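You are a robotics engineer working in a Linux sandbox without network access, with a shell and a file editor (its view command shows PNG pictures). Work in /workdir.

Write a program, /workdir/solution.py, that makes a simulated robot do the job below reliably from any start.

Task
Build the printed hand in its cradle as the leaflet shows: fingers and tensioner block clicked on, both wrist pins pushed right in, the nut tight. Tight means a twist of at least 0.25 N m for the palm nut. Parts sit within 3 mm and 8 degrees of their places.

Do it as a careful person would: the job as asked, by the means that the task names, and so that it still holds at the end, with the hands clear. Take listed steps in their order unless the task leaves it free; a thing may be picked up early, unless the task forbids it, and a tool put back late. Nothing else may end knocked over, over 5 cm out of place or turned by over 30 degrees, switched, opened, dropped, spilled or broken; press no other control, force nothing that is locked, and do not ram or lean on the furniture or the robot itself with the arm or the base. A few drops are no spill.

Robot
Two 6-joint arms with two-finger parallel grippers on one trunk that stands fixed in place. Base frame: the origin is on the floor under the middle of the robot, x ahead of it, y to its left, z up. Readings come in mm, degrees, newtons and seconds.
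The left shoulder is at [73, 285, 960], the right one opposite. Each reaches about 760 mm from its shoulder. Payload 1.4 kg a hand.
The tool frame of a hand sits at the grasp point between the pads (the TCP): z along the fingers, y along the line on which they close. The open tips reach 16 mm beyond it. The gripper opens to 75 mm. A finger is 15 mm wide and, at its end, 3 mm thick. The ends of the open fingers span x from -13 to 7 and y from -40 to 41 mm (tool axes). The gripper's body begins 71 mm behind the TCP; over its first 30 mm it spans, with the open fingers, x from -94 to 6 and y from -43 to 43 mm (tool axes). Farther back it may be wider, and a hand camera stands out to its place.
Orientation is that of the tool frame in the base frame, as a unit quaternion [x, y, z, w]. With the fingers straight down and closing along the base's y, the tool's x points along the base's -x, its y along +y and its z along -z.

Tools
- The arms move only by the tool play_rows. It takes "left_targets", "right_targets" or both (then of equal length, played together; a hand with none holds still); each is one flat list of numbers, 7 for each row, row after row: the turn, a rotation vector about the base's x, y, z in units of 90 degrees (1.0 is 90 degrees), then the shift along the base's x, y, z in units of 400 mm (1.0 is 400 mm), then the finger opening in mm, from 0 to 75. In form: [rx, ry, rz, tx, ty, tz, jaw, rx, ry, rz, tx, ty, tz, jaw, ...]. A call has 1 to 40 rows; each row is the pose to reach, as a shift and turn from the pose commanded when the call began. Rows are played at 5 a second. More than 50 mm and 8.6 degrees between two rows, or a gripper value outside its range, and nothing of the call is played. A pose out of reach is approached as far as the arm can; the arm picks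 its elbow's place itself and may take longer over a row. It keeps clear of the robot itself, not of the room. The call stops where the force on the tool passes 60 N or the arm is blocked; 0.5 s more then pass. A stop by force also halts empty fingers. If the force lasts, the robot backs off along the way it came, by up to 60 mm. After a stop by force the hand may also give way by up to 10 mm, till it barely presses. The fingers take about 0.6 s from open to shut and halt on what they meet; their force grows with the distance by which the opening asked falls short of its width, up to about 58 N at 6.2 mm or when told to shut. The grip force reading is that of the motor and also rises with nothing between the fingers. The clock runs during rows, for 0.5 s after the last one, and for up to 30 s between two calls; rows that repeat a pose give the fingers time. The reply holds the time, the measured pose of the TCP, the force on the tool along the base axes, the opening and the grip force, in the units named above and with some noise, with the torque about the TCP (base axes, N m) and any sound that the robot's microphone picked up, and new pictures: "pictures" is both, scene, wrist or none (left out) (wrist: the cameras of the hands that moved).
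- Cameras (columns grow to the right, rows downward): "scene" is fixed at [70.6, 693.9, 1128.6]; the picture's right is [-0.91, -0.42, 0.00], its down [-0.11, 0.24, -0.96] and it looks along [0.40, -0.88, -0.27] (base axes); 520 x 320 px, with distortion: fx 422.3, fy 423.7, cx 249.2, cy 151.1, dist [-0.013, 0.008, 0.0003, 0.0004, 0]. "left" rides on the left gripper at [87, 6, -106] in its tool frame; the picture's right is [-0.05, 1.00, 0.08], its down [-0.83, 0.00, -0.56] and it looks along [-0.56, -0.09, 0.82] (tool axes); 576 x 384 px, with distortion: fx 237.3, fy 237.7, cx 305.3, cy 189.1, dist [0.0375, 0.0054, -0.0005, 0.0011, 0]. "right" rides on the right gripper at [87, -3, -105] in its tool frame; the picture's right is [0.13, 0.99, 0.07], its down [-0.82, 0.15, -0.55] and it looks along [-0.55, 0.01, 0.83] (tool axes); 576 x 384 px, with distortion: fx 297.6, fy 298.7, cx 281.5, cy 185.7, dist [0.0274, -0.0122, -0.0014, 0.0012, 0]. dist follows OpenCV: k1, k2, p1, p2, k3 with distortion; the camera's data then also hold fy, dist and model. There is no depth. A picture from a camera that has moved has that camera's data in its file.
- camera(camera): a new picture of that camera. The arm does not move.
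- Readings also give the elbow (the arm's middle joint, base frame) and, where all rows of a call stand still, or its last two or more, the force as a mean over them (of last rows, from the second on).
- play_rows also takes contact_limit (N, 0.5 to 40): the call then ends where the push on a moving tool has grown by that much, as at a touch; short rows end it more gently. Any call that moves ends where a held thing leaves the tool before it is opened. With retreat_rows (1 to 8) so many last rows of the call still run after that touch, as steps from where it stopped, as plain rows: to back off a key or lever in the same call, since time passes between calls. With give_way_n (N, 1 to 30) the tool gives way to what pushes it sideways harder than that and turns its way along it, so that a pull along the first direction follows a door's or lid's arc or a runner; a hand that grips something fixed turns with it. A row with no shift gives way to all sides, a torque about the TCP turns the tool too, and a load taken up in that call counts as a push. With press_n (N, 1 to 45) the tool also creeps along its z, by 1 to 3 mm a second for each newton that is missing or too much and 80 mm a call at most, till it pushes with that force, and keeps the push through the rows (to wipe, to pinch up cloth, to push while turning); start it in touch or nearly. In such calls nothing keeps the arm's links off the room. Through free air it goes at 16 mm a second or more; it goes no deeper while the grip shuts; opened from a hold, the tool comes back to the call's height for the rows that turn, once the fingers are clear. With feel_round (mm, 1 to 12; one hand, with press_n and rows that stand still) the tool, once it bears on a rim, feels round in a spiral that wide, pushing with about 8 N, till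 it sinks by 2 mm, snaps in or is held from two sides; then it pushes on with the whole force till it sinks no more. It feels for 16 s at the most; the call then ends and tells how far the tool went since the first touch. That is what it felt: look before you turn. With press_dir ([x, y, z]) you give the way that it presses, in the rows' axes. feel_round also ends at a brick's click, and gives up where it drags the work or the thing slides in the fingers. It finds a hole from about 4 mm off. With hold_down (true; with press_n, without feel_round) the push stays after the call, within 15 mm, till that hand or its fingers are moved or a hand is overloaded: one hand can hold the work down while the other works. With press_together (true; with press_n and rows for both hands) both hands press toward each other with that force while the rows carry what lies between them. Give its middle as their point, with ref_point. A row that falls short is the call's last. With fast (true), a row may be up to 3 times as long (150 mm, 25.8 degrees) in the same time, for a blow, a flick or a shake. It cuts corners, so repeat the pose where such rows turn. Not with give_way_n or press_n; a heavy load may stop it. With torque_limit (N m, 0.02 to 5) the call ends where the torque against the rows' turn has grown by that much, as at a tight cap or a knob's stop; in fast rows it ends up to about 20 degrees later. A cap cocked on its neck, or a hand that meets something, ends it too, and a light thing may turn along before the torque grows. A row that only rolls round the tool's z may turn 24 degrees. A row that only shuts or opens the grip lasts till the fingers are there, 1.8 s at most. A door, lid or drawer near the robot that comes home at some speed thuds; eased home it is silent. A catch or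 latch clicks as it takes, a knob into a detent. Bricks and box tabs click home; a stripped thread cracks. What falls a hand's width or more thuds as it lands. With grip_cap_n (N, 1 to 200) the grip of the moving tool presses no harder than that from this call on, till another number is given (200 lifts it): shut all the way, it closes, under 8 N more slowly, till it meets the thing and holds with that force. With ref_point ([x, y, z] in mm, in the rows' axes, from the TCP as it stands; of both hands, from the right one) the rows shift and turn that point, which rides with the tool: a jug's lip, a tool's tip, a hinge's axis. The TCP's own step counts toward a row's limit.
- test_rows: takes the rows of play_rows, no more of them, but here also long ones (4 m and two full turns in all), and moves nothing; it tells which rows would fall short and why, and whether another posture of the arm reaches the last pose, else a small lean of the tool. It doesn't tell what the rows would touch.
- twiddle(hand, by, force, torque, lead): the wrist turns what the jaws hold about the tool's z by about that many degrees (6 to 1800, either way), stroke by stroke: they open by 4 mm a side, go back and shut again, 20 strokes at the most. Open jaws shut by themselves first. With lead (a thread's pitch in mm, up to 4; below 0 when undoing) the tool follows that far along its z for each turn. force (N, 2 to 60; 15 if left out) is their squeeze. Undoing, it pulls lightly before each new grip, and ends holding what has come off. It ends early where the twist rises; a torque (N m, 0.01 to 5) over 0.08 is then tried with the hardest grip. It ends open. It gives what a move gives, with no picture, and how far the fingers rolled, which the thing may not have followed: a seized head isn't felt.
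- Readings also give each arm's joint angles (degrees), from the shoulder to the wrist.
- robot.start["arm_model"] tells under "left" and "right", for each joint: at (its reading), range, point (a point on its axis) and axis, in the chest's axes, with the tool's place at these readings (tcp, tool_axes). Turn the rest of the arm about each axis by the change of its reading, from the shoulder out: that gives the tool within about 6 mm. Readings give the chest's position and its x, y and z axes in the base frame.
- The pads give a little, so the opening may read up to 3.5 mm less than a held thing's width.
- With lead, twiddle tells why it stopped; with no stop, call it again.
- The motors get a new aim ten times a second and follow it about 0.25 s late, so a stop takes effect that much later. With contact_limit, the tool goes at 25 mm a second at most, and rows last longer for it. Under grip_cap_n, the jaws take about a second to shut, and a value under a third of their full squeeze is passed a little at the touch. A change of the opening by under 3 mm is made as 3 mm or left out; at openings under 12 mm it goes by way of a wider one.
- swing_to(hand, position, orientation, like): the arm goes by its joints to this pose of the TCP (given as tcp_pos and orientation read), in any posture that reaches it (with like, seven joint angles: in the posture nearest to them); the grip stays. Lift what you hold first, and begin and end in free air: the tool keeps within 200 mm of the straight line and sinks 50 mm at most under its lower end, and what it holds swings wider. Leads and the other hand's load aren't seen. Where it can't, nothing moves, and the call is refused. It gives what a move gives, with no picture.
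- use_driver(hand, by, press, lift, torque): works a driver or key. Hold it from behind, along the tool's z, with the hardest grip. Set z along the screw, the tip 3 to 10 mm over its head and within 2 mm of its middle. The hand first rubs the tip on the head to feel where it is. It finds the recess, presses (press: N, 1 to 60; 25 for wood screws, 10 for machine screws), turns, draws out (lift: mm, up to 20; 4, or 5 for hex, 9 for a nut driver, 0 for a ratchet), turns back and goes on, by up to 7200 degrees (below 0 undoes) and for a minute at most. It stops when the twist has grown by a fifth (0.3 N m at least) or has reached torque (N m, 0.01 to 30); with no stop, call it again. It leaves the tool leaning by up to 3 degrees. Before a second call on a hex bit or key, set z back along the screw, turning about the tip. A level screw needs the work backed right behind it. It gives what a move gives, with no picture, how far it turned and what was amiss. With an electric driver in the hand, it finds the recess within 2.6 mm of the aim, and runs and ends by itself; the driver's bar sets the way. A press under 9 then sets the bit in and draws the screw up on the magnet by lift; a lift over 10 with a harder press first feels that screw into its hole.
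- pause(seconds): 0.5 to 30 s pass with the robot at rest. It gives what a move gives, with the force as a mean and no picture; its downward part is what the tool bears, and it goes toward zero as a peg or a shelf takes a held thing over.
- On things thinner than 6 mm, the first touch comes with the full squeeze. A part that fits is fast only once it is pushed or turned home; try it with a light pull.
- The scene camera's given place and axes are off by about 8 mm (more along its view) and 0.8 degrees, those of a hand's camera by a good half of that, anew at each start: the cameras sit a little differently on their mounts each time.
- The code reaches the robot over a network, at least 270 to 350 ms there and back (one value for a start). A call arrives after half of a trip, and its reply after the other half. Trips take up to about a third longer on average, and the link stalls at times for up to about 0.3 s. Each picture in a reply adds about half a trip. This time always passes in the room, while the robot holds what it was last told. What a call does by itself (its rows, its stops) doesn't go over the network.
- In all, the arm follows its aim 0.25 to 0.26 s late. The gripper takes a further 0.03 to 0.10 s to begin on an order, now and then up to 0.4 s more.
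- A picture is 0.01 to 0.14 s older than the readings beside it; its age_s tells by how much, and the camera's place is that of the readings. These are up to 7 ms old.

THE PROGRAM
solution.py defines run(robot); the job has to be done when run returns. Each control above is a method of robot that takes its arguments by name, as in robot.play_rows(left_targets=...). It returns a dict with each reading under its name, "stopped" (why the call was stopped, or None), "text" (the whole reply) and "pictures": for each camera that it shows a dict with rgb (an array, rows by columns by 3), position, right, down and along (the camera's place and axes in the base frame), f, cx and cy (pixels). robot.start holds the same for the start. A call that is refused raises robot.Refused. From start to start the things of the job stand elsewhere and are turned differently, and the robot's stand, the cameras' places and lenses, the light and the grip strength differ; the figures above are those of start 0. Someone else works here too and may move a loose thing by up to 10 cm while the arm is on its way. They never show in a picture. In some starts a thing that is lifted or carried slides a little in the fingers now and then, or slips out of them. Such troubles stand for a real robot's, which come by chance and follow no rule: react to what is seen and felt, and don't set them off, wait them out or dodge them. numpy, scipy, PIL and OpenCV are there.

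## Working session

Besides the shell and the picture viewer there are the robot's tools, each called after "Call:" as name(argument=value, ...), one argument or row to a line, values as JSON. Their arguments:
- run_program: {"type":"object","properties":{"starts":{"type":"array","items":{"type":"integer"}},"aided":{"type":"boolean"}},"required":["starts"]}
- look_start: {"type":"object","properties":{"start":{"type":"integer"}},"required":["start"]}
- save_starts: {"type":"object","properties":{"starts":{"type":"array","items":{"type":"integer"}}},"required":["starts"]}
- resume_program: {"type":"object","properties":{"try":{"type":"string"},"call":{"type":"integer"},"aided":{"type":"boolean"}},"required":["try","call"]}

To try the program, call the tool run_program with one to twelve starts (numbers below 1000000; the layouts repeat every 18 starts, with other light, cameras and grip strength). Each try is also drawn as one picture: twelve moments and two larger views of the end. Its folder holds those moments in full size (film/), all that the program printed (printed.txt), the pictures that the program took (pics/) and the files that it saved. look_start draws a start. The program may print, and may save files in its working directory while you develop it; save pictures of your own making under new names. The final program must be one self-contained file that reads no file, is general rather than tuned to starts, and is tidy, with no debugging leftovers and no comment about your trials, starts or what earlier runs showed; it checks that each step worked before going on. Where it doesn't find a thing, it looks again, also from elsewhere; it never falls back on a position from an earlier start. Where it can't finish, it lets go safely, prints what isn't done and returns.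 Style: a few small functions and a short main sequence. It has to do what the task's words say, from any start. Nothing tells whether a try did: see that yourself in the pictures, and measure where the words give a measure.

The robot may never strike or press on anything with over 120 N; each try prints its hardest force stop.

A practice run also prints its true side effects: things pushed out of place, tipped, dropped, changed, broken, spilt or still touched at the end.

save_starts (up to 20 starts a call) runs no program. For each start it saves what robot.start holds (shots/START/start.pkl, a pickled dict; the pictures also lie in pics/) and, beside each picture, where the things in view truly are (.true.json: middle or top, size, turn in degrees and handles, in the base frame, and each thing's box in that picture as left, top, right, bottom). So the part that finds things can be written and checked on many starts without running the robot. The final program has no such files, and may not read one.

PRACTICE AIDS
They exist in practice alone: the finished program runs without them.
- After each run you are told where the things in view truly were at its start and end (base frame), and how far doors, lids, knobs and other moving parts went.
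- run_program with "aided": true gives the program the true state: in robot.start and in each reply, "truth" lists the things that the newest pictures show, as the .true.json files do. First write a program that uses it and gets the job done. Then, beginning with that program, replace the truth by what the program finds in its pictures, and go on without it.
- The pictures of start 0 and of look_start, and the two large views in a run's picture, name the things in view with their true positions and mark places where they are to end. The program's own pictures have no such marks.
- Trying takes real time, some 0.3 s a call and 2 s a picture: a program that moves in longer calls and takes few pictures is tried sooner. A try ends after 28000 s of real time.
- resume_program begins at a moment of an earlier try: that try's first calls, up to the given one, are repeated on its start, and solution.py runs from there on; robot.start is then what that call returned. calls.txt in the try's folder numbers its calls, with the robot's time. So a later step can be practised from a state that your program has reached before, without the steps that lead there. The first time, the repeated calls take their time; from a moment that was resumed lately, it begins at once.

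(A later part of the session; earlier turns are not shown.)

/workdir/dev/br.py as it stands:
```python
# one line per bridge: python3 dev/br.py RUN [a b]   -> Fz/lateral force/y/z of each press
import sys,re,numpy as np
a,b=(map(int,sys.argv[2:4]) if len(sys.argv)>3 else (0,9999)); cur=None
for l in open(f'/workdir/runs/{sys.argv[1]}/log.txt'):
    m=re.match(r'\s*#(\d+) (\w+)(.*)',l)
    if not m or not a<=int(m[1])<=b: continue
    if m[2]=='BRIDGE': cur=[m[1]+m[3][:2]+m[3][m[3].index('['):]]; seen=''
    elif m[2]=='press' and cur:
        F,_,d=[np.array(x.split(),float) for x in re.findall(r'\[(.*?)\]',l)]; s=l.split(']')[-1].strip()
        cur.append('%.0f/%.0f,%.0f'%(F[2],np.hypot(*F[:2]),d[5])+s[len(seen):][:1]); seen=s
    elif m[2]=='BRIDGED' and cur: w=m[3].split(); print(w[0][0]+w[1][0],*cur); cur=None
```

```bash
cd /workdir && python3 /tmp/t_opt.py 29 "red tip" "green tip" "yellow tip" 2>&1 | head -50; grep -n "FINGERS *=" -A8 src/20_shapes.py
```

```text
green tip [607.3  90.3 771.2] 0.934329908980922 [(np.float64(597.0), '[-0.0 -0.1 -0.1 -2.6 -0.2 -0.3]'), (np.float64(663.0), '[-0.2 0.1 0.3 2.6 -0.6 -0.1]')]
   left c21 e18 st0 [-35 27 0] lean 45 [-27 64 43 50 -38 -53] most 43
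   left c25 e14 st1 [-38 53 0] lean 33 [-22 63 42 51 -20 -35] most 58
   right c10 e30 st10 [-72 13 3] lean 45 [35 71 30 34 -20 -18] most 28
   left c21 e20 st2 [-35 27 0] lean 39 [-26 67 34 59 -33 -53] most 52
   left c25 e16 st0 [-38 53 0] lean 39 [-23 59 53 40 -24 -34] most 46

   left c25 e14 st1 [-38 53 0] lean 33 [-22 63 42 51 -20 -35] most 58
   left c28 e20 st4 [-25 28 0] lean 33 [-23 68 32 59 -23 -41] most 58
   left c30 e14 st0 [-29 55 0] lean 33 [-21 62 44 47 -15 -26] most 55
   left c25 e26 st7 [-38 53 0] lean 27 [-20 71 26 65 -16 -35] most 58
   left c21 e20 st2 [-35 27 0] lean 39 [-26 67 34 59 -33 -53] most 52

yellow tip [629.2 118.4 771.2] 0.934329908980922 [(np.float64(608.0), '[-0.0 -0.1 -0.1 -2.6 -0.2 -0.3]'), (np.float64(697.0), '[-0.2 0.1 0.3 2.6 -0.6 -0.1]')]
   left c16 e18 st1 [-53 -26 0] lean 45 [-11 66 39 53 39 54] most 43
   left c18 e18 st0 [-43 -28 0] lean 45 [-12 64 45 44 36 46] most 40
   left c18 e19 st2 [-43 -28 0] lean 39 [-13 67 35 55 31 47] most 49
   left c20 e17 st1 [-54 51 0] lean 39 [-22 66 38 56 -32 -51] most 52
   left c20 e17 st0 [-54 51 0] lean 45 [-23 63 46 47 -37 -50] most 43

   left c23 e22 st4 [-44 54 0] lean 33 [-19 69 30 61 -24 -43] most 58
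   left c20 e17 st1 [-54 51 0] lean 39 [-22 66 38 56 -32 -51] most 52
   left c20 e30 st7 [-54 51 0] lean 33 [-20 71 25 67 -27 -51] most 58
   left c16 e25 st5 [-53 -26 0] lean 39 [-13 70 29 62 34 55] most 52
   left c18 e19 st2 [-43 -28 0] lean 39 [-13 67 35 55 31 47] most 49

red tip [630.  181.6 771.1] 0.934329908980922 [(np.float64(593.0), '[-0.0 -0.1 -0.1 -2.6 -0.2 -0.3]'), (np.float64(738.0), '[-0.2 0.1 0.3 2.6 -0.6 -0.1]')]
   left c12 e15 st0 [-72 -23 0] lean 39 [-7 63 44 55 34 55] most 55
   left c12 e17 st0 [-72 -23 0] lean 45 [-5 60 51 47 39 55] most 43
   left c12 e17 st2 [-72 -23 0] lean 33 [-9 66 35 63 28 55] most 58
   left c18 e15 st1 [-45 -26 0] lean 33 [-9 65 38 56 24 42] most 58
   left c18 e16 st0 [-45 -26 0] lean 39 [-8 61 49 45 28 41] most 46

   left c12 e17 st2 [-72 -23 0] lean 33 [-9 66 35 63 28 55] most 58
   left c18 e15 st1 [-45 -26 0] lean 33 [-9 65 38 56 24 42] most 58
   left c12 e15 st0 [-72 -23 0] lean 39 [-7 63 44 55 34 55] most 55
   left c21 e14 st1 [-35 -28 0] lean 33 [-10 64 41 51 20 33] most 58
   left c21 e17 st3 [-51 -51 0] lean 27 [-13 67 32 59 13 26] most 58

5:FINGERS = {  # knuckle, length of the link, of the tip, and of the cradle's rest
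6-    'green': (at(67.7, -39.1, 0, -12), 38.0, 35.5, 69.5),
7-    'yellow': (at(75.0, -13.1, 0, -4), 46.4, 42.3, 84.0),
8-    'orange': (at(77.1, 13.1, 0, 3), 48.7, 45.8, 89.3),
9-    'red': (at(71.8, 39.1, 0, 10), 44.1, 42.3, 81.8),
10-    'purple': (at(22.1, 60.2, 0, 46), 35.7, 33.8, 64.3)}
11-
12-
13-def finger_section(x, width=8.2, height=18.1):
```

```bash
cd /workdir; for d in runs/042_start*; do r=$(basename $d); echo "== $r"; python3 dev/br.py $r | awk '{ if (NF>16) print }' | cut -c1-260 | head -14; done
```

```text
== 042_start157
== 042_start159
== 042_start160
gt 385 r[66] [-10 57 49 74 -13 -84] 12/0,-0 26/5,3 30/11,8 40/6,9 41/1,11 42/2,13 43/3,14 40/6,15S
== 042_start161
== 042_start162
== 042_start163
== 042_start165
== 042_start166
== 042_start169
== 042_start171
gt 426 r[57] [-6 56 48 73 -8 -78] 13/6,1 22/5,4 30/8,10 37/5,12 41/1,14 42/1,16 40/4,17 39/1,17S
== 042_start173
ol 323 l[58] [-12 60 46 56 27 48] 12/7,-0 25/3,1 30/2,5 38/9,6 42/11,7 42/14,7 43/15,7 43/15,6 53/11,7 1/3,-3
yl 345 l[51] [-15 63 41 61 29 52] 12/1,0 22/3,2 30/3,6 40/9,7 43/14,7 44/14,7 45/5,7 44/5,7 54/4,7 52/18,7
gl 368 l[60] [-24 60 47 57 -27 -48] 15/6,0 21/1,2 30/5,6 40/7,7 42/16,6 43/16,6 44/12,6 44/15,6 52/6,7
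ol 390 l[58] [-12 60 46 57 27 48] 13/5,-1 25/2,2 31/3,5 41/13,6 45/12,6P 43/17,6 43/11,6 44/14,7 52/11,7P 0/4,-4
gt 661 l[63] [-23 60 48 44 -24 -35] 12/5,0 22/2,2 29/9,5 36/7,6 37/13,6 43/18,6 39/18,6 40/17,7 36/6,6 37/12,7 39/17,7 40/14,7 44/19,7
gt 684 l[42] [-27 63 44 50 -38 -52] 8/4,-0 25/2,2 30/4,4 38/10,4 42/12,5 39/10,6 37/8,6 36/10,7 34/5,5P 34/9,8 35/10,8 36/12,7 39/12,8
gt 844 r[71] [36 70 33 32 -18 -17] 13/1,0 19/2,12 20/2,13 20/0,12 19/1,13 20/4,14 20/4,15 20/2,16 20/2,17 18/6,17 20/5,18 20/6,18 21/6,19
gt 871 l[42] [-28 63 44 50 -38 -52] 12/4,-0 23/4,1 30/9,3 36/10,4 44/16,5 43/20,6 42/17,7 41/15,9 0/3,11
gt 958 l[42] [-27 64 42 51 -38 -53] 13/4,0 25/2,1 30/5,4 38/7,4 43/16,5 41/14,6 41/16,7 41/7,8 32/2,13 31/8,13 33/10,13 35/11,13 40/14,13
gt 1039 l[42] [-27 64 42 51 -38 -53] 13/1,0 21/3,0 30/4,3 37/6,3 40/12,4 42/15,6 40/13,6 40/13,8 32/2,12 32/8,12 34/9,12 35/10,12 40/13,12
gt 1063 l[42] [-27 64 42 52 -38 -53] 13/1,1 25/4,2 29/5,5 38/10,5 41/13,7 42/16,8 42/17,9 1/1,8
yt 1144 l[57] [-10 63 44 52 40 56] 13/4,0 23/2,1 30/8,3 36/4,4 38/13,5 40/12,7 41/17,8 42/16,10 30/1,14 29/4,13 30/7,13 32/6,13 36/10,14
yt 1169 l[49] [-12 63 45 44 36 46] 14/6,-0 25/6,1 30/7,4 34/9,4 38/11,5 37/15,8 36/14,8 41/17,8 32/5,8 33/11,8 38/14,8 38/17,8 40/17,8
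ot 1340 l[50] [-9 63 46 44 35 45] 14/4,-1 24/1,7 24/4,20 25/5,22 27/6,24 28/7,25 30/9,25 30/11,26 26/4,23 26/7,25 27/7,25 29/9,26 30/11,26
== 042_start174
rt 652 l[71] [-32 59 51 29 30 35] 12/6,1 20/1,4 26/1,7 26/5,7 23/1,13 24/4,13 23/3,19 24/3,19 21/4,18 21/0,17 22/2,18 23/2,19 24/7,20
rt 681 l[44] [-31 62 45 33 31 36] 13/3,1 24/5,3 28/4,7 28/8,8 28/8,8 29/10,9 34/12,11 31/11,11 25/1,13 25/3,14 25/3,16 25/6,18 27/6,20
rt 704 r[9] [26 60 45 47 5 4] 13/4,1 23/0,8 26/8,12 36/14,13 37/13,13 35/13,13 37/13,13 36/12,13 -1/10,7
rt 773 l[71] [-31 58 52 28 30 34] 14/4,1 19/3,4 26/4,8 25/4,8 25/4,8 22/2,16 23/4,17 23/6,18 22/4,16 20/1,16 22/3,17 24/4,17 23/7,18
rt 801 l[44] [-31 61 48 31 31 36] 12/6,2 20/2,3 27/6,8 28/4,8 28/9,9 28/10,10 29/10,11 30/10,12 24/1,14 25/4,15 26/4,17 24/4,20 26/6,22
rt 823 r[9] [26 60 44 47 5 4] 17/2,1 23/0,4 26/7,12 37/13,13 37/13,13 37/13,13 37/12,13 36/13,13 -0/3,5
rt 905 l[71] [-31 58 54 27 30 34] 13/6,0 20/4,2 26/1,4 27/4,4 27/7,6 26/8,8 27/9,9 28/9,10 26/1,8 25/5,7 23/2,13 24/7,13 26/8,15
rt 931 l[44] [-31 60 49 30 31 35] 12/3,2 21/4,3 28/6,8 28/6,8 28/6,9 30/9,10 30/11,10 30/11,11 24/3,14 23/3,18 26/5,19 25/7,20 26/8,22
rt 954 r[9] [26 60 45 47 5 5] 18/2,1 23/4,2 28/5,13 37/8,14 37/8,14 37/9,14 37/8,14 37/8,14 -1/6,6
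rt 1045 l[71] [-32 58 53 28 30 34] 12/6,2 19/0,4 27/2,6 26/6,6 26/6,8 26/4,9 23/2,18 24/2,19 20/4,17 20/0,17 21/2,17 22/3,18 24/4,19
rt 1075 l[44] [-31 60 48 31 31 35] 13/4,2 18/2,3 24/4,12 24/4,12 25/5,12 25/4,14 25/2,16 26/4,18 22/1,17 21/4,17 24/5,17 24/4,18 25/6,18
rt 1098 r[9] [26 61 44 47 5 5] 16/0,0 22/1,2 30/12,7 42/9,8 39/16,8 40/17,8 40/16,8 38/15,8 42/15,8 43/16,8 41/17,8 42/16,8 42/15,8
rt 1191 l[71] [-31 59 52 29 30 35] 13/2,-1 25/6,1 27/5,4 28/8,6 28/9,6 28/12,7 29/9,8 30/11,9 26/2,5 28/7,8 27/9,9 28/10,10 28/11,11
rt 1218 l[44] [-31 61 46 33 31 36] 12/1,2 24/8,4 27/7,8 29/4,8 29/8,9 29/10,9 34/11,11 28/5,23 23/2,18 24/2,17 25/4,18 26/5,18 26/6,19
```

```bash
cd /workdir && cat dev/harness.py; grep -h -i -c "force\b.*stop\|blocked" runs/042_start*/log.txt; grep -h -i "stop\|blocked" runs/042_start*/log.txt | cut -c1-200 | head -20
```

```text
# ================= development harness
import pickle, sys, time, traceback, zlib
np.set_printoptions(suppress=True, precision=1, linewidth=200)
_run = run; ONLY = None
def _f(v, p=1): return '[' + ' '.join('%.*f' % (p, x) for x in v) + ']'
class Enough(BaseException): pass
class Logged:
    def __init__(s, robot):
        s.r, s.start, s.Refused, s.n, s.truth = robot, robot.start, robot.Refused, 0, None
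        s.f = None if getattr(robot, 'replay', 0) == 1 else open('log.pkl', 'wb'); s.put('start', {}, robot.start)
    def put(s, name, kw, r):
        if s.f: pickle.dump(zlib.compress(pickle.dumps((name, kw, r)), 1), s.f); s.f.flush()
    def __getattr__(s, name):
        def call(**kw):
            if s.n > (900 if ONLY else 2300) or time.time() - T0 > 6600: raise Enough()
            r = getattr(s.r, name)(**kw); s.n += 1; s.put(name, kw, r); s.last = r
            if r.get('truth') and r.get('pictures'): s.truth = r['truth']
            extra = [l for l in r['text'].split('\n') if not l.startswith(('t:', 'left_', 'right_', 'chest', 'left joints', 'right joints', 'picture', 'truth', 'stops so'))] if name != 'camera' else []
            o = {k: v for k, v in kw.items() if 'targets' not in k and k != 'press_dir'}
            if extra:
                h = kw.get('hand') or ('left' if 'left_targets' in kw else 'right')
                print(f'    #{s.n} {name} F={r.get(h + "_ft_force")} w={r.get(h + "_opening")}', ' | '.join(extra)[:300])
            return r
        return call
def _wrap(owner, name, after):
    f = getattr(owner, name) if owner else globals()[name]
    def g(*a, **k):
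        out = f(*a, **k); after(out, *a); return out
    setattr(owner, name, g) if owner else globals().__setitem__(name, g)
def _truth(w, p):
    if not LOG.truth or not p.frame: return ''
    m = w.middle(p); t = min(LOG.truth, key=lambda t: norm(np.array(t['centre']) - m) + 30 * (p.name.split()[-1] not in t['name']))
    return f"| true {_f(np.array(t['centre']) - m)} {t['yaw']:.0f} {t.get('tilt')}" if p.name.split()[-1] in t['name'] else ''
def _pose(T): return _f(np.r_[T[:3, 3], yaw_of(T), np.degrees(np.arccos(np.clip(T[2, 2], -1, 1)))], 0)
def _plan(out, w, arms, p, c):
    g, relay = out
    print(f'#{LOG.n} t={time.process_time():.0f} PLAN {p.name} at', _pose(p.pose()), *([g.arm.side, 'cost %.0f w %.0f' % (g.cost, g.width), 'lean %.0f' % np.degrees(np.arcsin(-(p.pose() @ g.hold)[2, 0])), 'slack' + _f(g.slack, 0) if any(g.slack) else ''] if g else ['NONE']), '' if relay is None else f'relay {_pose(relay)}')
_wrap(None, 'plan', _plan)
_wrap(World, 'find', lambda out, w, t, views, *a: setattr(t, 'score', out) or len(views) < 18 and print(f'  #{LOG.n} find {t.name} {len(views)}v {t.score:.2f}', _pose(t.pose()) if out else 'NOT FOUND', _truth(w, t)))
def _track(out, w, v, t, *a):
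    t.seen = out
    if out:
        a, b = moved(out.pose, t.shape.middle), moved(w.seen_from(v, t.pose()), t.shape.middle)
        t.news = 'e=%.2f c=%.2f lat %.1f ray %.1f rot %.1f' % (out.edges, out.colours, norm(np.cross(a, unit(b))), norm(a) - norm(b), norm(twist(inv(out.pose) @ w.seen_from(v, t.pose()))[:3]))
    else: t.news = 'unseen'
_wrap(World, 'track', _track)
_wrap(Builder, 'confirm', lambda out, b, p: print(f'  #{LOG.n} confirm {out} {p.news}', _truth(b.world, p)))
_wrap(Builder, 'inspect_hold', lambda out, b, p, *a: print(f'  #{LOG.n} hold w={b.arm.opening} {p.news}', _f(twist(p.frame.local() @ b.grasp.hold)), _truth(b.world, p)))
def _off(b, p): return _f(twist(inv(b.seat(p)) @ p.pose()))
_wrap(Builder, 'lower', lambda out, b, p, *a: print(f'  #{LOG.n} LOWER {p.name}', _off(b, p), 'base', _off(b, p.base) if p.base is not b.cradle else ''))
_wrap(Builder, 'mount', lambda out, b, p, *a: print(f'  #{LOG.n} RESULT {p.name} {p.news}', _off(b, p), _truth(b.world, p)))
_wrap(Builder, 'fasten', lambda out, b, p: print(f'  #{LOG.n} FAST {p.name} True real={time.time() - T0:.0f}'))
_wrap(None, 'plan_bridge', lambda out, *a: print(f'  #{LOG.n} BRIDGE', out[0].side, '[%.0f]' % out[2], _f(out[0].joints(out[1]), 0)))
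_wrap(Builder, 'wind', lambda out, b, c, w: print(f'  #{LOG.n} WIND {-1 if out is None else out:.2f} z={b.parts[13].places[0][2, 3]:.1f}', *TQ) or TQ.clear()); TQ = []
_wrap(Arm, 'turn', lambda out, arm, poses, *a: TQ.append('%d:%.0f/%.0f' % (len(poses), 100 * arm.torque[2], norm((arm.tool() - poses[-1])[:3, 3]))))
def _press(out, arm, T, force=0, *a):
    if force > 4.5: print(f'      #{LOG.n} press {force:.0f}', _f(arm.force, 0), _f(arm.torque, 2), _f(twist(inv(np.reshape(T, (-1, 4, 4))[0]) @ arm.tool())), arm.heard.upper())
_wrap(Arm, 'press', _press)
T0 = time.time()
_add = Builder.add
def _add2(b, p):
    if p.base is not b.cradle and not p.base.mounted or ONLY and not any(word in p.name for word in ONLY): return
    try: return _add(b, p)
    except Trouble: print('NOT DONE', p.name)
    except Exception: traceback.print_exc(file=sys.stdout); raise Enough()
    if b.grasp: b.recover(p)
_dh = Builder.drive_home
Builder.drive_home = lambda b, pins: all(p.mounted for p in pins) and _dh(b, pins)
_wrap(Builder, 'gauge', lambda out, b, v, p: print(f'  #{LOG.n} GAUGE {p.name} {out:.1f} e={p.score:.2f}', 'cuff', _off(b, p.base), _truth(b.world, p)))
_wrap(Builder, 'tap', lambda out, b, p, *a: print(f'  #{LOG.n} TAP {p.name}'))
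_wrap(Builder, 'bridge', lambda out, b, p, loads, *a: print(f'  #{LOG.n} BRIDGED {p.name} {out}/{len(loads)} {b.arm.heard}'))
_wrap(Builder, 'sort_by_hue', lambda out, b, k: print('HUES', k, *['%s %.0f>%.0f' % (p.colour, np.median(p.hues), p.tint[0]) for p in b.parts if k in p.name and p.frame]))
_wrap(None, 'plan_lift', lambda out, *a: any(out) and print(f'  #{LOG.n} SHIFT', _f(out, 0)))
Builder.add = _add2
_dis = Builder.dislodged
def _dis2(b):
    out = list(_dis(b)); p = b.parts[0]; s = p.mounted and p.seen
    if s: print(f'  #{LOG.n} SEAT {len(out)} e={s.edges:.2f} st={s.view.stretch:.2f}', _f(twist(inv(b.seat(p)) @ s.view.camera() @ b.world.rescaled(s.pose))))
    return out
Builder.dislodged = _dis2
_wrap(Builder, 'take_stock', lambda out, b: print('STOCK scale %.3f level %.1f' % (b.world.scale, b.world.level), _pose(b.cradle.pose()), _pose(b.world.things[-1].pose()), ' '.join('%.2f' % p.score if p.frame else 'NO:' + p.name for p in b.parts)))
_wrap(Builder, '__init__', lambda out, b, *a: globals().__setitem__('B', b))
def run(robot):
    global LOG
    LOG = Logged(robot); out = sys.stdout
    if LOG.f: sys.stdout = open('log.txt', 'w', buffering=1)
    try: _run(LOG)
    except Enough: print('ENOUGH Error')
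    except Exception: traceback.print_exc(file=sys.stdout)
    finally: sys.stdout = out
0
0
0
0
0
0
0
0
0
0
6
4
    #962 play_rows F=[-0.8, 0.1, -0.4] w=0.0 stopped in row 5 (right hand): the held thing left the tool; the commanded pose is now the measured one
cuff: stopped in row 5 (right hand): the held thing left the tool; the commanded pose is now the measured one
    #342 play_rows F=[-3.4, 0.8, 1.5] w=59.4 stopped in row 4 (left hand): the arm was blocked (hand on something outside); the commanded pose is now the measured one
    #408 play_rows F=[-1.3, 0.2, 1.8] w=59.4 stopped in row 4 (left hand): the force on the tool passed its limit at 60 N (the readings are from after the stop); the commanded pose is now the measured
    #892 play_rows F=[0.7, 0.0, 3.3] w=42.0 stopped in row 5 (left hand): the force on the tool passed its limit at 69 N (the readings are from after the stop); the commanded pose is now the measured 
    #955 play_rows F=[1.6, 0.2, 1.4] w=42.0 stopped in row 4 (left hand): the force on the tool passed its limit at 60 N (the readings are from after the stop); the commanded pose is now the measured 
    #1079 play_rows F=[-4.5, 3.3, 3.4] w=42.0 stopped in row 4 (left hand): the force on the tool passed its limit at 60 N (the readings are from after the stop); the commanded pose is now the measure
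    #1337 play_rows F=[-4.5, 0.0, 1.1] w=58.8 stopped in row 4 (left hand): the arm was blocked (hand on something outside); the commanded pose is now the measured one
    #726 play_rows F=[-5.9, -2.6, 2.2] w=8.4 stopped in row 4 (right hand): the arm was blocked (hand on something outside); the commanded pose is now the measured one
    #845 play_rows F=[-6.2, -3.1, 1.2] w=10.1 stopped in row 4 (right hand): the arm was blocked (hand on something outside); the commanded pose is now the measured one
    #974 play_rows F=[-6.9, -3.5, 1.7] w=9.7 stopped in row 4 (right hand): the arm was blocked (hand on something outside); the commanded pose is now the measured one
    #1264 play_rows F=[-6.3, -4.1, 0.8] w=9.4 stopped in row 4 (right hand): the arm was blocked (hand on something outside); the commanded pose is now the measured one
```

```bash
cd /workdir && python3 dev/br.py 042_start173 0 900 | cut -c1-200; grep -n "SNAP\|POP" runs/042_start173/log.txt | cut -c1-120 | head -40
```

```text
gl 112 l[60] [-24 60 47 57 -27 -49] 14/4,-0 22/4,2 30/2,6 39/8,6 43/12,7S
yl 196 l[51] [-14 63 41 61 29 51] 14/5,0 25/1,2 30/0,6 39/9,7 42/13,7P 42/14,8S
ol 272 l[54] [-11 63 41 63 30 57] 15/6,0 25/3,2 32/5,6 41/3,6 43/11,7P 43/17,7S
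yl 289 l[51] [-15 63 41 61 28 51] 12/2,1 24/3,2 29/2,7 40/9,7 42/9,7 44/6,7 42/13,7
gl 305 l[60] [-24 60 46 57 -27 -49] 13/5,0 22/6,1 30/4,6 38/8,7 42/10,6 42/13,6
ol 323 l[58] [-12 60 46 56 27 48] 12/7,-0 25/3,1 30/2,5 38/9,6 42/11,7 42/14,7 43/15,7 43/15,6 53/11,7 1/3,-3
yl 345 l[51] [-15 63 41 61 29 52] 12/1,0 22/3,2 30/3,6 40/9,7 43/14,7 44/14,7 45/5,7 44/5,7 54/4,7 52/18,7
gl 368 l[60] [-24 60 47 57 -27 -48] 15/6,0 21/1,2 30/5,6 40/7,7 42/16,6 43/16,6 44/12,6 44/15,6 52/6,7
ol 390 l[58] [-12 60 46 57 27 48] 13/5,-1 25/2,2 31/3,5 41/13,6 45/12,6P 43/17,6 43/11,6 44/14,7 52/11,7P 0/4,-4
yl 411 l[51] [-14 63 40 62 29 52] 12/5,0 22/2,2 30/5,6 40/8,6 43/10,7 43/12,8 43/13,8
gl 434 l[52] [-25 62 41 63 -29 -55] 12/7,0 25/4,3 30/2,7 39/8,8 43/13,8S
ol 450 l[54] [-11 64 39 65 30 57] 14/2,-0 26/1,2 30/2,6 40/8,7 42/8,7P 43/6,7S
yl 467 l[51] [-14 62 42 61 29 51] 14/1,1 21/1,2 30/2,6 40/4,7 45/16,8 43/14,8S
rl 535 l[71] [-9 59 48 60 30 49] 13/6,1 24/1,3 29/1,7 37/8,8 43/14,8 43/6,8S
pl 599 l[58] [-12 54 55 63 11 37] 13/5,0 23/1,2 29/1,7 41/2,8 43/5,8 42/6,9S
gt 661 l[63] [-23 60 48 44 -24 -35] 12/5,0 22/2,2 29/9,5 36/7,6 37/13,6 43/18,6 39/18,6 40/17,7 36/6,6 37/12,7 39/17,7 40/14,7 44/19,7
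gt 684 l[42] [-27 63 44 50 -38 -52] 8/4,-0 25/2,2 30/4,4 38/10,4 42/12,5 39/10,6 37/8,6 36/10,7 34/5,5P 34/9,8 35/10,8 36/12,7 39/12,8
gl 710 l[60] [-24 59 47 57 -27 -49] 12/2,1 22/5,2 31/2,7 39/11,7 43/9,8S
yl 728 l[51] [-14 63 41 61 28 51] 11/3,0 21/0,2 30/1,6 40/9,7 43/11,7 43/12,8S
gt 844 r[71] [36 70 33 32 -18 -17] 13/1,0 19/2,12 20/2,13 20/0,12 19/1,13 20/4,14 20/4,15 20/2,16 20/2,17 18/6,17 20/5,18 20/6,18 21/6,19
gt 871 l[42] [-28 63 44 50 -38 -52] 12/4,-0 23/4,1 30/9,3 36/10,4 44/16,5 43/20,6 42/17,7 41/15,9 0/3,11
33:      #124 press 45 [-11 5 43] [-0.30 -0.48 0.00] [-0.8 1.4 1.5 13.5 3.2 6.7] SNAP
64:      #212 press 45 [-13 3 42] [-0.15 -0.46 -0.14] [0.6 1.8 -1.3 12.9 -2.5 7.4] POP
66:      #213 press 45 [-14 2 42] [0.07 -1.06 0.14] [0.0 2.5 -1.1 13.5 -2.2 7.9] POPSNAP, SNAP
92:      #286 press 45 [-11 2 43] [0.02 -0.60 -0.05] [0.8 1.8 -1.4 13.2 -3.1 6.7] POP
94:      #287 press 45 [-17 2 43] [-0.02 -1.41 0.13] [0.5 2.3 -0.8 13.2 -2.1 7.1] POPSNAP
161:      #403 press 45 [-12 3 45] [0.02 -0.65 -0.10] [0.5 1.7 -1.4 13.0 -2.5 6.3] POP
162:      #404 press 45 [-17 3 43] [0.20 -1.14 0.21] [-0.1 2.4 -1.1 13.5 -0.9 6.2] POP
163:      #405 press 45 [-11 1 43] [0.24 -1.22 0.21] [-0.7 3.0 -0.7 13.3 -0.6 6.4] POP
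164:      #406 press 45 [-14 0 44] [0.31 -1.34 0.17] [-1.2 3.7 -0.5 13.5 -0.3 6.7] POP
166:      #407 press 58 [-10 5 52] [-0.43 0.44 -0.41] [0.9 1.1 -1.1 12.4 -2.4 6.7] POPPOP
168:      #409 press 58 [4 -1 0] [0.05 -0.05 0.03] [0.5 -0.9 -1.1 1.3 -2.0 -3.5] POPPOP
187:      #448 press 45 [-11 7 43] [-0.55 -0.78 -0.13] [-1.2 1.7 1.5 12.8 4.1 7.6] SNAP
196:      #464 press 45 [-7 3 42] [-0.05 -0.58 -0.13] [0.9 1.5 -1.1 12.6 -3.7 6.9] POP
198:      #465 press 45 [-6 0 43] [-0.06 -0.96 0.11] [0.4 2.1 -1.0 13.1 -2.5 7.0] POPSNAP, SNAP
208:      #482 press 45 [-14 1 43] [0.06 -1.23 0.17] [0.3 1.7 -1.1 13.7 -2.6 7.5] SNAP
236:      #550 press 45 [-6 -0 43] [0.43 -1.40 0.36] [-0.5 2.9 -0.7 13.4 -1.3 7.6] SNAP
263:      #613 press 45 [-6 -1 42] [0.78 -1.21 -0.04] [0.6 2.3 -0.6 9.5 -3.5 8.7] SNAP
308:      #704 press 58 [-5 -1 34] [0.82 0.08 0.10] [0.5 2.4 4.8 30.1 0.1 5.1] POP
309:      #705 press 58 [-8 4 34] [0.75 -0.25 -0.13] [1.2 3.2 4.2 29.6 -0.5 8.1] POP
310:      #706 press 58 [-9 4 35] [0.75 -0.29 -0.20] [1.4 3.8 4.2 30.8 -1.8 7.5] POP
311:      #707 press 58 [-10 6 36] [0.67 -0.25 -0.27] [1.7 4.3 3.9 32.0 -3.2 7.2] POP
312:      #708 press 58 [-11 5 39] [0.47 -0.12 -0.06] [1.7 4.5 3.6 33.6 -4.3 7.9] POP
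322:      #726 press 45 [-9 3 43] [-0.29 -0.47 0.02] [-1.2 1.0 1.9 12.6 4.2 8.0] SNAP
332:      #743 press 45 [-12 2 43] [0.07 -0.96 0.08] [0.2 2.5 -1.1 13.5 -2.8 7.9] SNAP
542:      #1254 press 45 [-13 4 40] [-0.36 0.18 -0.30] [-0.3 1.8 -2.3 16.1 -2.3 4.7] SNAP
601:      #1405 press 22 [-4 0 21] [-0.01 -0.40 0.08] [-0.3 1.2 0.1 7.7 2.8 4.3] SNAP
627:      #1482 press 45 [-18 1 42] [0.18 -1.32 0.11] [0.7 1.7 -2.2 13.9 -1.9 6.7] SNAP
663:      #1569 press 45 [-5 1 39] [0.62 -0.94 0.02] [1.2 1.6 -0.5 9.3 -3.5 9.6] SNAP
```

```bash
cd /workdir && for d in runs/042_start*; do r=$(basename $d); echo "== $r $(python3 dev/br.py $r | wc -l)"; python3 dev/br.py $r | grep "[SP]" | awk '{printf "%s:%d:%s ", $1, NF-9, $NF}'; echo; done; python3 dev/brief.py 042 | cut -c1-330
```

```text
== 042_start157 3
gl:5:36/4,12S ol:6:39/4,14S tb:1:16/1,2S 
== 042_start159 8
gl:6:42/4,6S pl:5:43/4,4S gt:7:43/5,8S yt:5:44/7,6S ot:5:46/3,6S rt:5:45/1,6S pt:6:42/4,6S tb:2:22/3,1S 
== 042_start160 8
gl:5:42/1,12S yl:5:42/0,12S gt:8:40/6,15S yt:5:42/9,12S ot:5:41/12,12S rt:5:41/7,12S pt:6:39/2,11S tb:4:35/1,6S 
== 042_start161 6
gt:7:41/6,13S yt:5:43/6,10S ot:6:42/7,10S rt:6:41/6,10S pt:7:41/5,9S tb:4:37/1,6S 
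== 042_start162 8
gl:5:36/3,16S yl:5:40/0,16S ol:5:40/2,16S pl:6:35/3,13S gt:7:39/4,20S ot:5:39/6,17S rt:6:38/5,17S pt:5:35/6,13S 
== 042_start163 7
gl:5:39/3,9S gt:6:39/0,11S yt:7:39/6,12S ot:6:38/1,12S rt:7:37/4,12S pt:6:38/4,8S tb:1:15/0,2S 
== 042_start165 5
gl:5:42/1,7S yt:5:42/6,8S ot:5:42/1,8S rt:5:46/6,8S pt:6:42/3,7S 
== 042_start166 9
gl:6:41/4,10S yl:6:42/7,11S ol:6:42/5,10S rl:6:42/4,10S pl:6:42/4,8S gt:5:42/5,10S yt:6:39/4,12S rt:6:41/6,12S pt:6:37/3,9S 
== 042_start169 11
gl:6:43/6,10S yl:6:41/3,10S gl:5:42/3,10S ol:6:41/5,10S rl:5:42/3,10S pl:5:42/3,8S gt:7:42/8,13S yt:5:42/7,10S ot:5:43/10,9S rt:6:42/7,10S pt:5:44/4,9S 
== 042_start171 7
gl:5:42/3,13S gt:8:39/1,17S yt:6:40/3,16S ot:5:41/1,16S rt:6:42/5,15S pt:6:40/3,13S tb:1:15/3,2S 
== 042_start173 32
gl:5:43/12,7S yl:6:42/14,8S ol:6:43/17,7S ol:10:0/4,-4 gl:5:43/13,8S ol:6:43/6,7S yl:6:43/14,8S rl:6:43/6,8S pl:6:42/6,9S gt:13:39/12,8 gl:5:43/9,8S yl:6:43/12,8S yt:5:40/14,5S rt:5:42/18,7S pt:6:39/5,10S 
== 042_start174 25
gl:6:43/12,6S yl:7:42/14,5S ol:6:42/14,7S rl:7:35/13,13S pl:6:43/6,8S gt:6:43/10,7S yt:6:43/15,7S ot:6:43/17,6S pt:7:37/4,16S tb:3:31/1,6S 
157:  | 47 palmL. | 76 glLBsB. | 120 ylLs. | 149 olLBsB. | 193 rlLs. | 222 pl+Ls. | 267 gtLs. | 298 ytLs. | 332 otLs. | 366 rtLs. | 400 ptLs. | 427 tbL. | 457 coverL. | 487 nut+Lwwwwwwwwwww. | 728 cuffL. | 764 fwp+L. f1.5 | 816 swp+L. f2.0 s-1.0t f-0.2 s-0.8 | 879 tbLBsB. f0.0 s-0.2
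159:  | 41 palmL. | 69 gl+LBsB. | 133 yl+?+LLs. | 207 ol+Ls. | 254 rl+Ls. | 298 plLBsB. | 345 gtLBsB. | 391 yt+LBsB. | 463 otLBsB. | 513 rtLBsB. | 558 pt+LBsB. | 623 tb+L. | 675 coverL. | 705 nutLwwwwwwwwwww. | 905 cuff+L. | 962 fwp+LL. f-0.5 | 1032 swp+L. f-0.5 s0.8 | 1081 tbLBsB. f0.8 s0.8
160:  | 40 palmL. | 70 gl+LBsB. | 141 yl+LBsB. | 206 olLs. | 241 rl+Ls. | 298 pl+Ls. | 356 gtLBsB. | 404 yt+LBsB. | 476 ot+LBsB. | 551 rtLBsB. | 595 pt+LBsB. | 659 tbL. | 687 coverL. | 722 nutLwwwwwwwwww. | 928 cuff+D <e measured one>?+L. | 1001 fwp+L. f2.2t f0.5 | 1066 swp+L. f2.2 s1.2t f0.5 s1.2 | 1133 tbLBsB. f1.0 s1.8t f1.0 
161:  | 47 palm+L. | 107 gl+sL. | 155 yl+sL. | 203 ol?+sL. | 235 rlsL. | 277 plsL. | 305 gt+LBsB. | 374 ytLBsB. | 419 ot+LBsB. | 497 rtLBsB. | 544 ptLBsB. | 594 tb+L. | 641 coverL. | 672 nut+Lwwwwwwwwwwww. | 905 cuffL. | 936 fwpL. f-1.0 | 969 swp+L. f1.0 s0.5 | 1021 tbLBsB. f1.0 s0.5
162:  | 41 palmL. | 72 gl+LBsB. | 133 ylLBsB. | 177 ol+LBsB. | 234 rlLs. | 267 pl+LBsB. | 328 gtLBsB. | 379 ytLs. | 415 otLBsB. | 466 rt+LBsB. | 542 pt <he grip missed>++?++LBsB. | 637 tbL. | 671 coverL. | 697 nut+Lwwwwwwwwwww. | 912 cuff+L. | 967 fwpL. f-0.5 | 996 swpLL. f5.2 s1.2t f0.8 s1.8t f0.8 s0.0 | 1064 tbsL. f1.0 s0.5
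163:  | 48 palm+L. | 99 glLBsB. | 142 yl+Ls. | 197 olLs. | 228 rlLs. | 260 plLs. | 291 gtLBsB. | 343 yt+LBsB. | 410 ot+LBsB. | 481 rt+LBsB. | 554 ptLBsB. | 602 tb+L. | 656 coverLL. | 696 nutLwwwwwwwwwww. | 893 cuffL. | 925 fwp+L. f0.2 | 976 swp+L. f1.8 s1.8t f1.0 s1.8t f1.0 s0.0 | 1057 tbLBsB. f1.0 s0.5
165:  | 56 palmL. | 87 glLBsB. | 142 ylLs. | 173 olLs. | 202 rlLs. | 232 plLLs. | 273 gtLs. | 302 ytLBsB. | 348 ot+LBsB. | 412 rtLBsB. | 465 pt+LBsB. | 531 tb++LLLLLL < did not go in>+L. | 716 coverL. | 746 nutLwwwwwwwww. | 905 cuff+L. | 962 fwpL. f1.2 | 996 swpL. f0.8 s1.0 | 1027 tb+sL. f1.5 s2.0t f2.0 s0.8t f0.2 s0.2t f0.2 s1.
166:  | 40 palmL. | 73 gl+LBsB. | 137 yl?+LBsB. | 189 ol+LBsB. | 259 rlLBsB. | 308 pl+LBsB. | 376 gtLBsB. | 420 yt+LBsB. | 489 otLs. | 521 rtLBsB. | 567 ptLBsB. | 613 tbLL. | 659 coverL. | 690 nutLwwwwwwwww. | 862 cuffL. | 896 fwp+L. f-0.5 | 951 swpL. f0.8 s0.8 | 985 tbsL. f1.2 s2.2t f1.5 s0.0t f1.2 s0.2t f1.5 s0.5
169:  | 40 palmL. | 73 glLBsB. | 121 yl+LBsBBsB. | 208 olLBsB. | 252 rlLBsB. | 294 plLBsB. | 341 gt+LBsB. | 410 yt+LBsB. | 482 ot+LBsB. | 553 rt+LBsB. | 621 pt+LBsB. | 683 tbL. | 713 coverL. | 745 nut+Lwwwwwwwwww. | 946 cuff+L. | 996 fwp+L. f1.5 | 1046 swpL. f2.8 s-1.0t f0.2 s-0.5 | 1090 tbsL. f1.0 s-0.8
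171:  | 67 palmL. | 104 gl+LBsB. | 171 ylLs. | 207 olLs. | 235 rl+Ls. | 293 pl+Ls. | 343 gt+?++LBsB. | 448 ytLBsB. | 497 otLBsB. | 544 rt+LBsB. | 607 ptLBsB. | 662 tbL. | 698 coverL. | 725 nut+Lwwwwwwwwwww. | 944 cuff+L. | 994 fwp+L. f1.8t f0.0 | 1054 swpL. f1.5 s0.5 | 1098 tbLBsB. f1.0 s1.5
173:  | 50 palmL. | 77 glLBsB. | 126 yl+LLB(pop)sB. | 215 ol+LB(pop)sBBBBBBbBBBBBB(pop)(pop)BBBBsBB(pop)sBBsB. | 484 rl+LBsB. | 552 pl?+LBsB. | 615 gtLLBBB(pop)(pop)BBsBBsB < did not click>+??? <he grip missed>?+++LBBBB < did not click>+LBBBB < did not click>+LLBBBB < did not click> FAIL | 1082 yt+LBBBB < did not click>+LBsB. | 
174:  | 51 palm?+++L. | 137 glLBsB. | 188 yl+LBsB. | 254 olLB(pop)sB. | 303 rl+LBsB. | 372 plLBsB. | 432 gtLBsB. | 479 yt+LBsB. | 545 ot+LBsB. | 618 rtLBBBBBbB < did not click>+LBBBBBbB < did not click>++LBBBBBbB < did not click>++LBBBBBB < did not click>++LBBBBBbB < did not click> FAIL | 1267 ptLBsB. | 1321 tb+L. | 1371 cover+L
```

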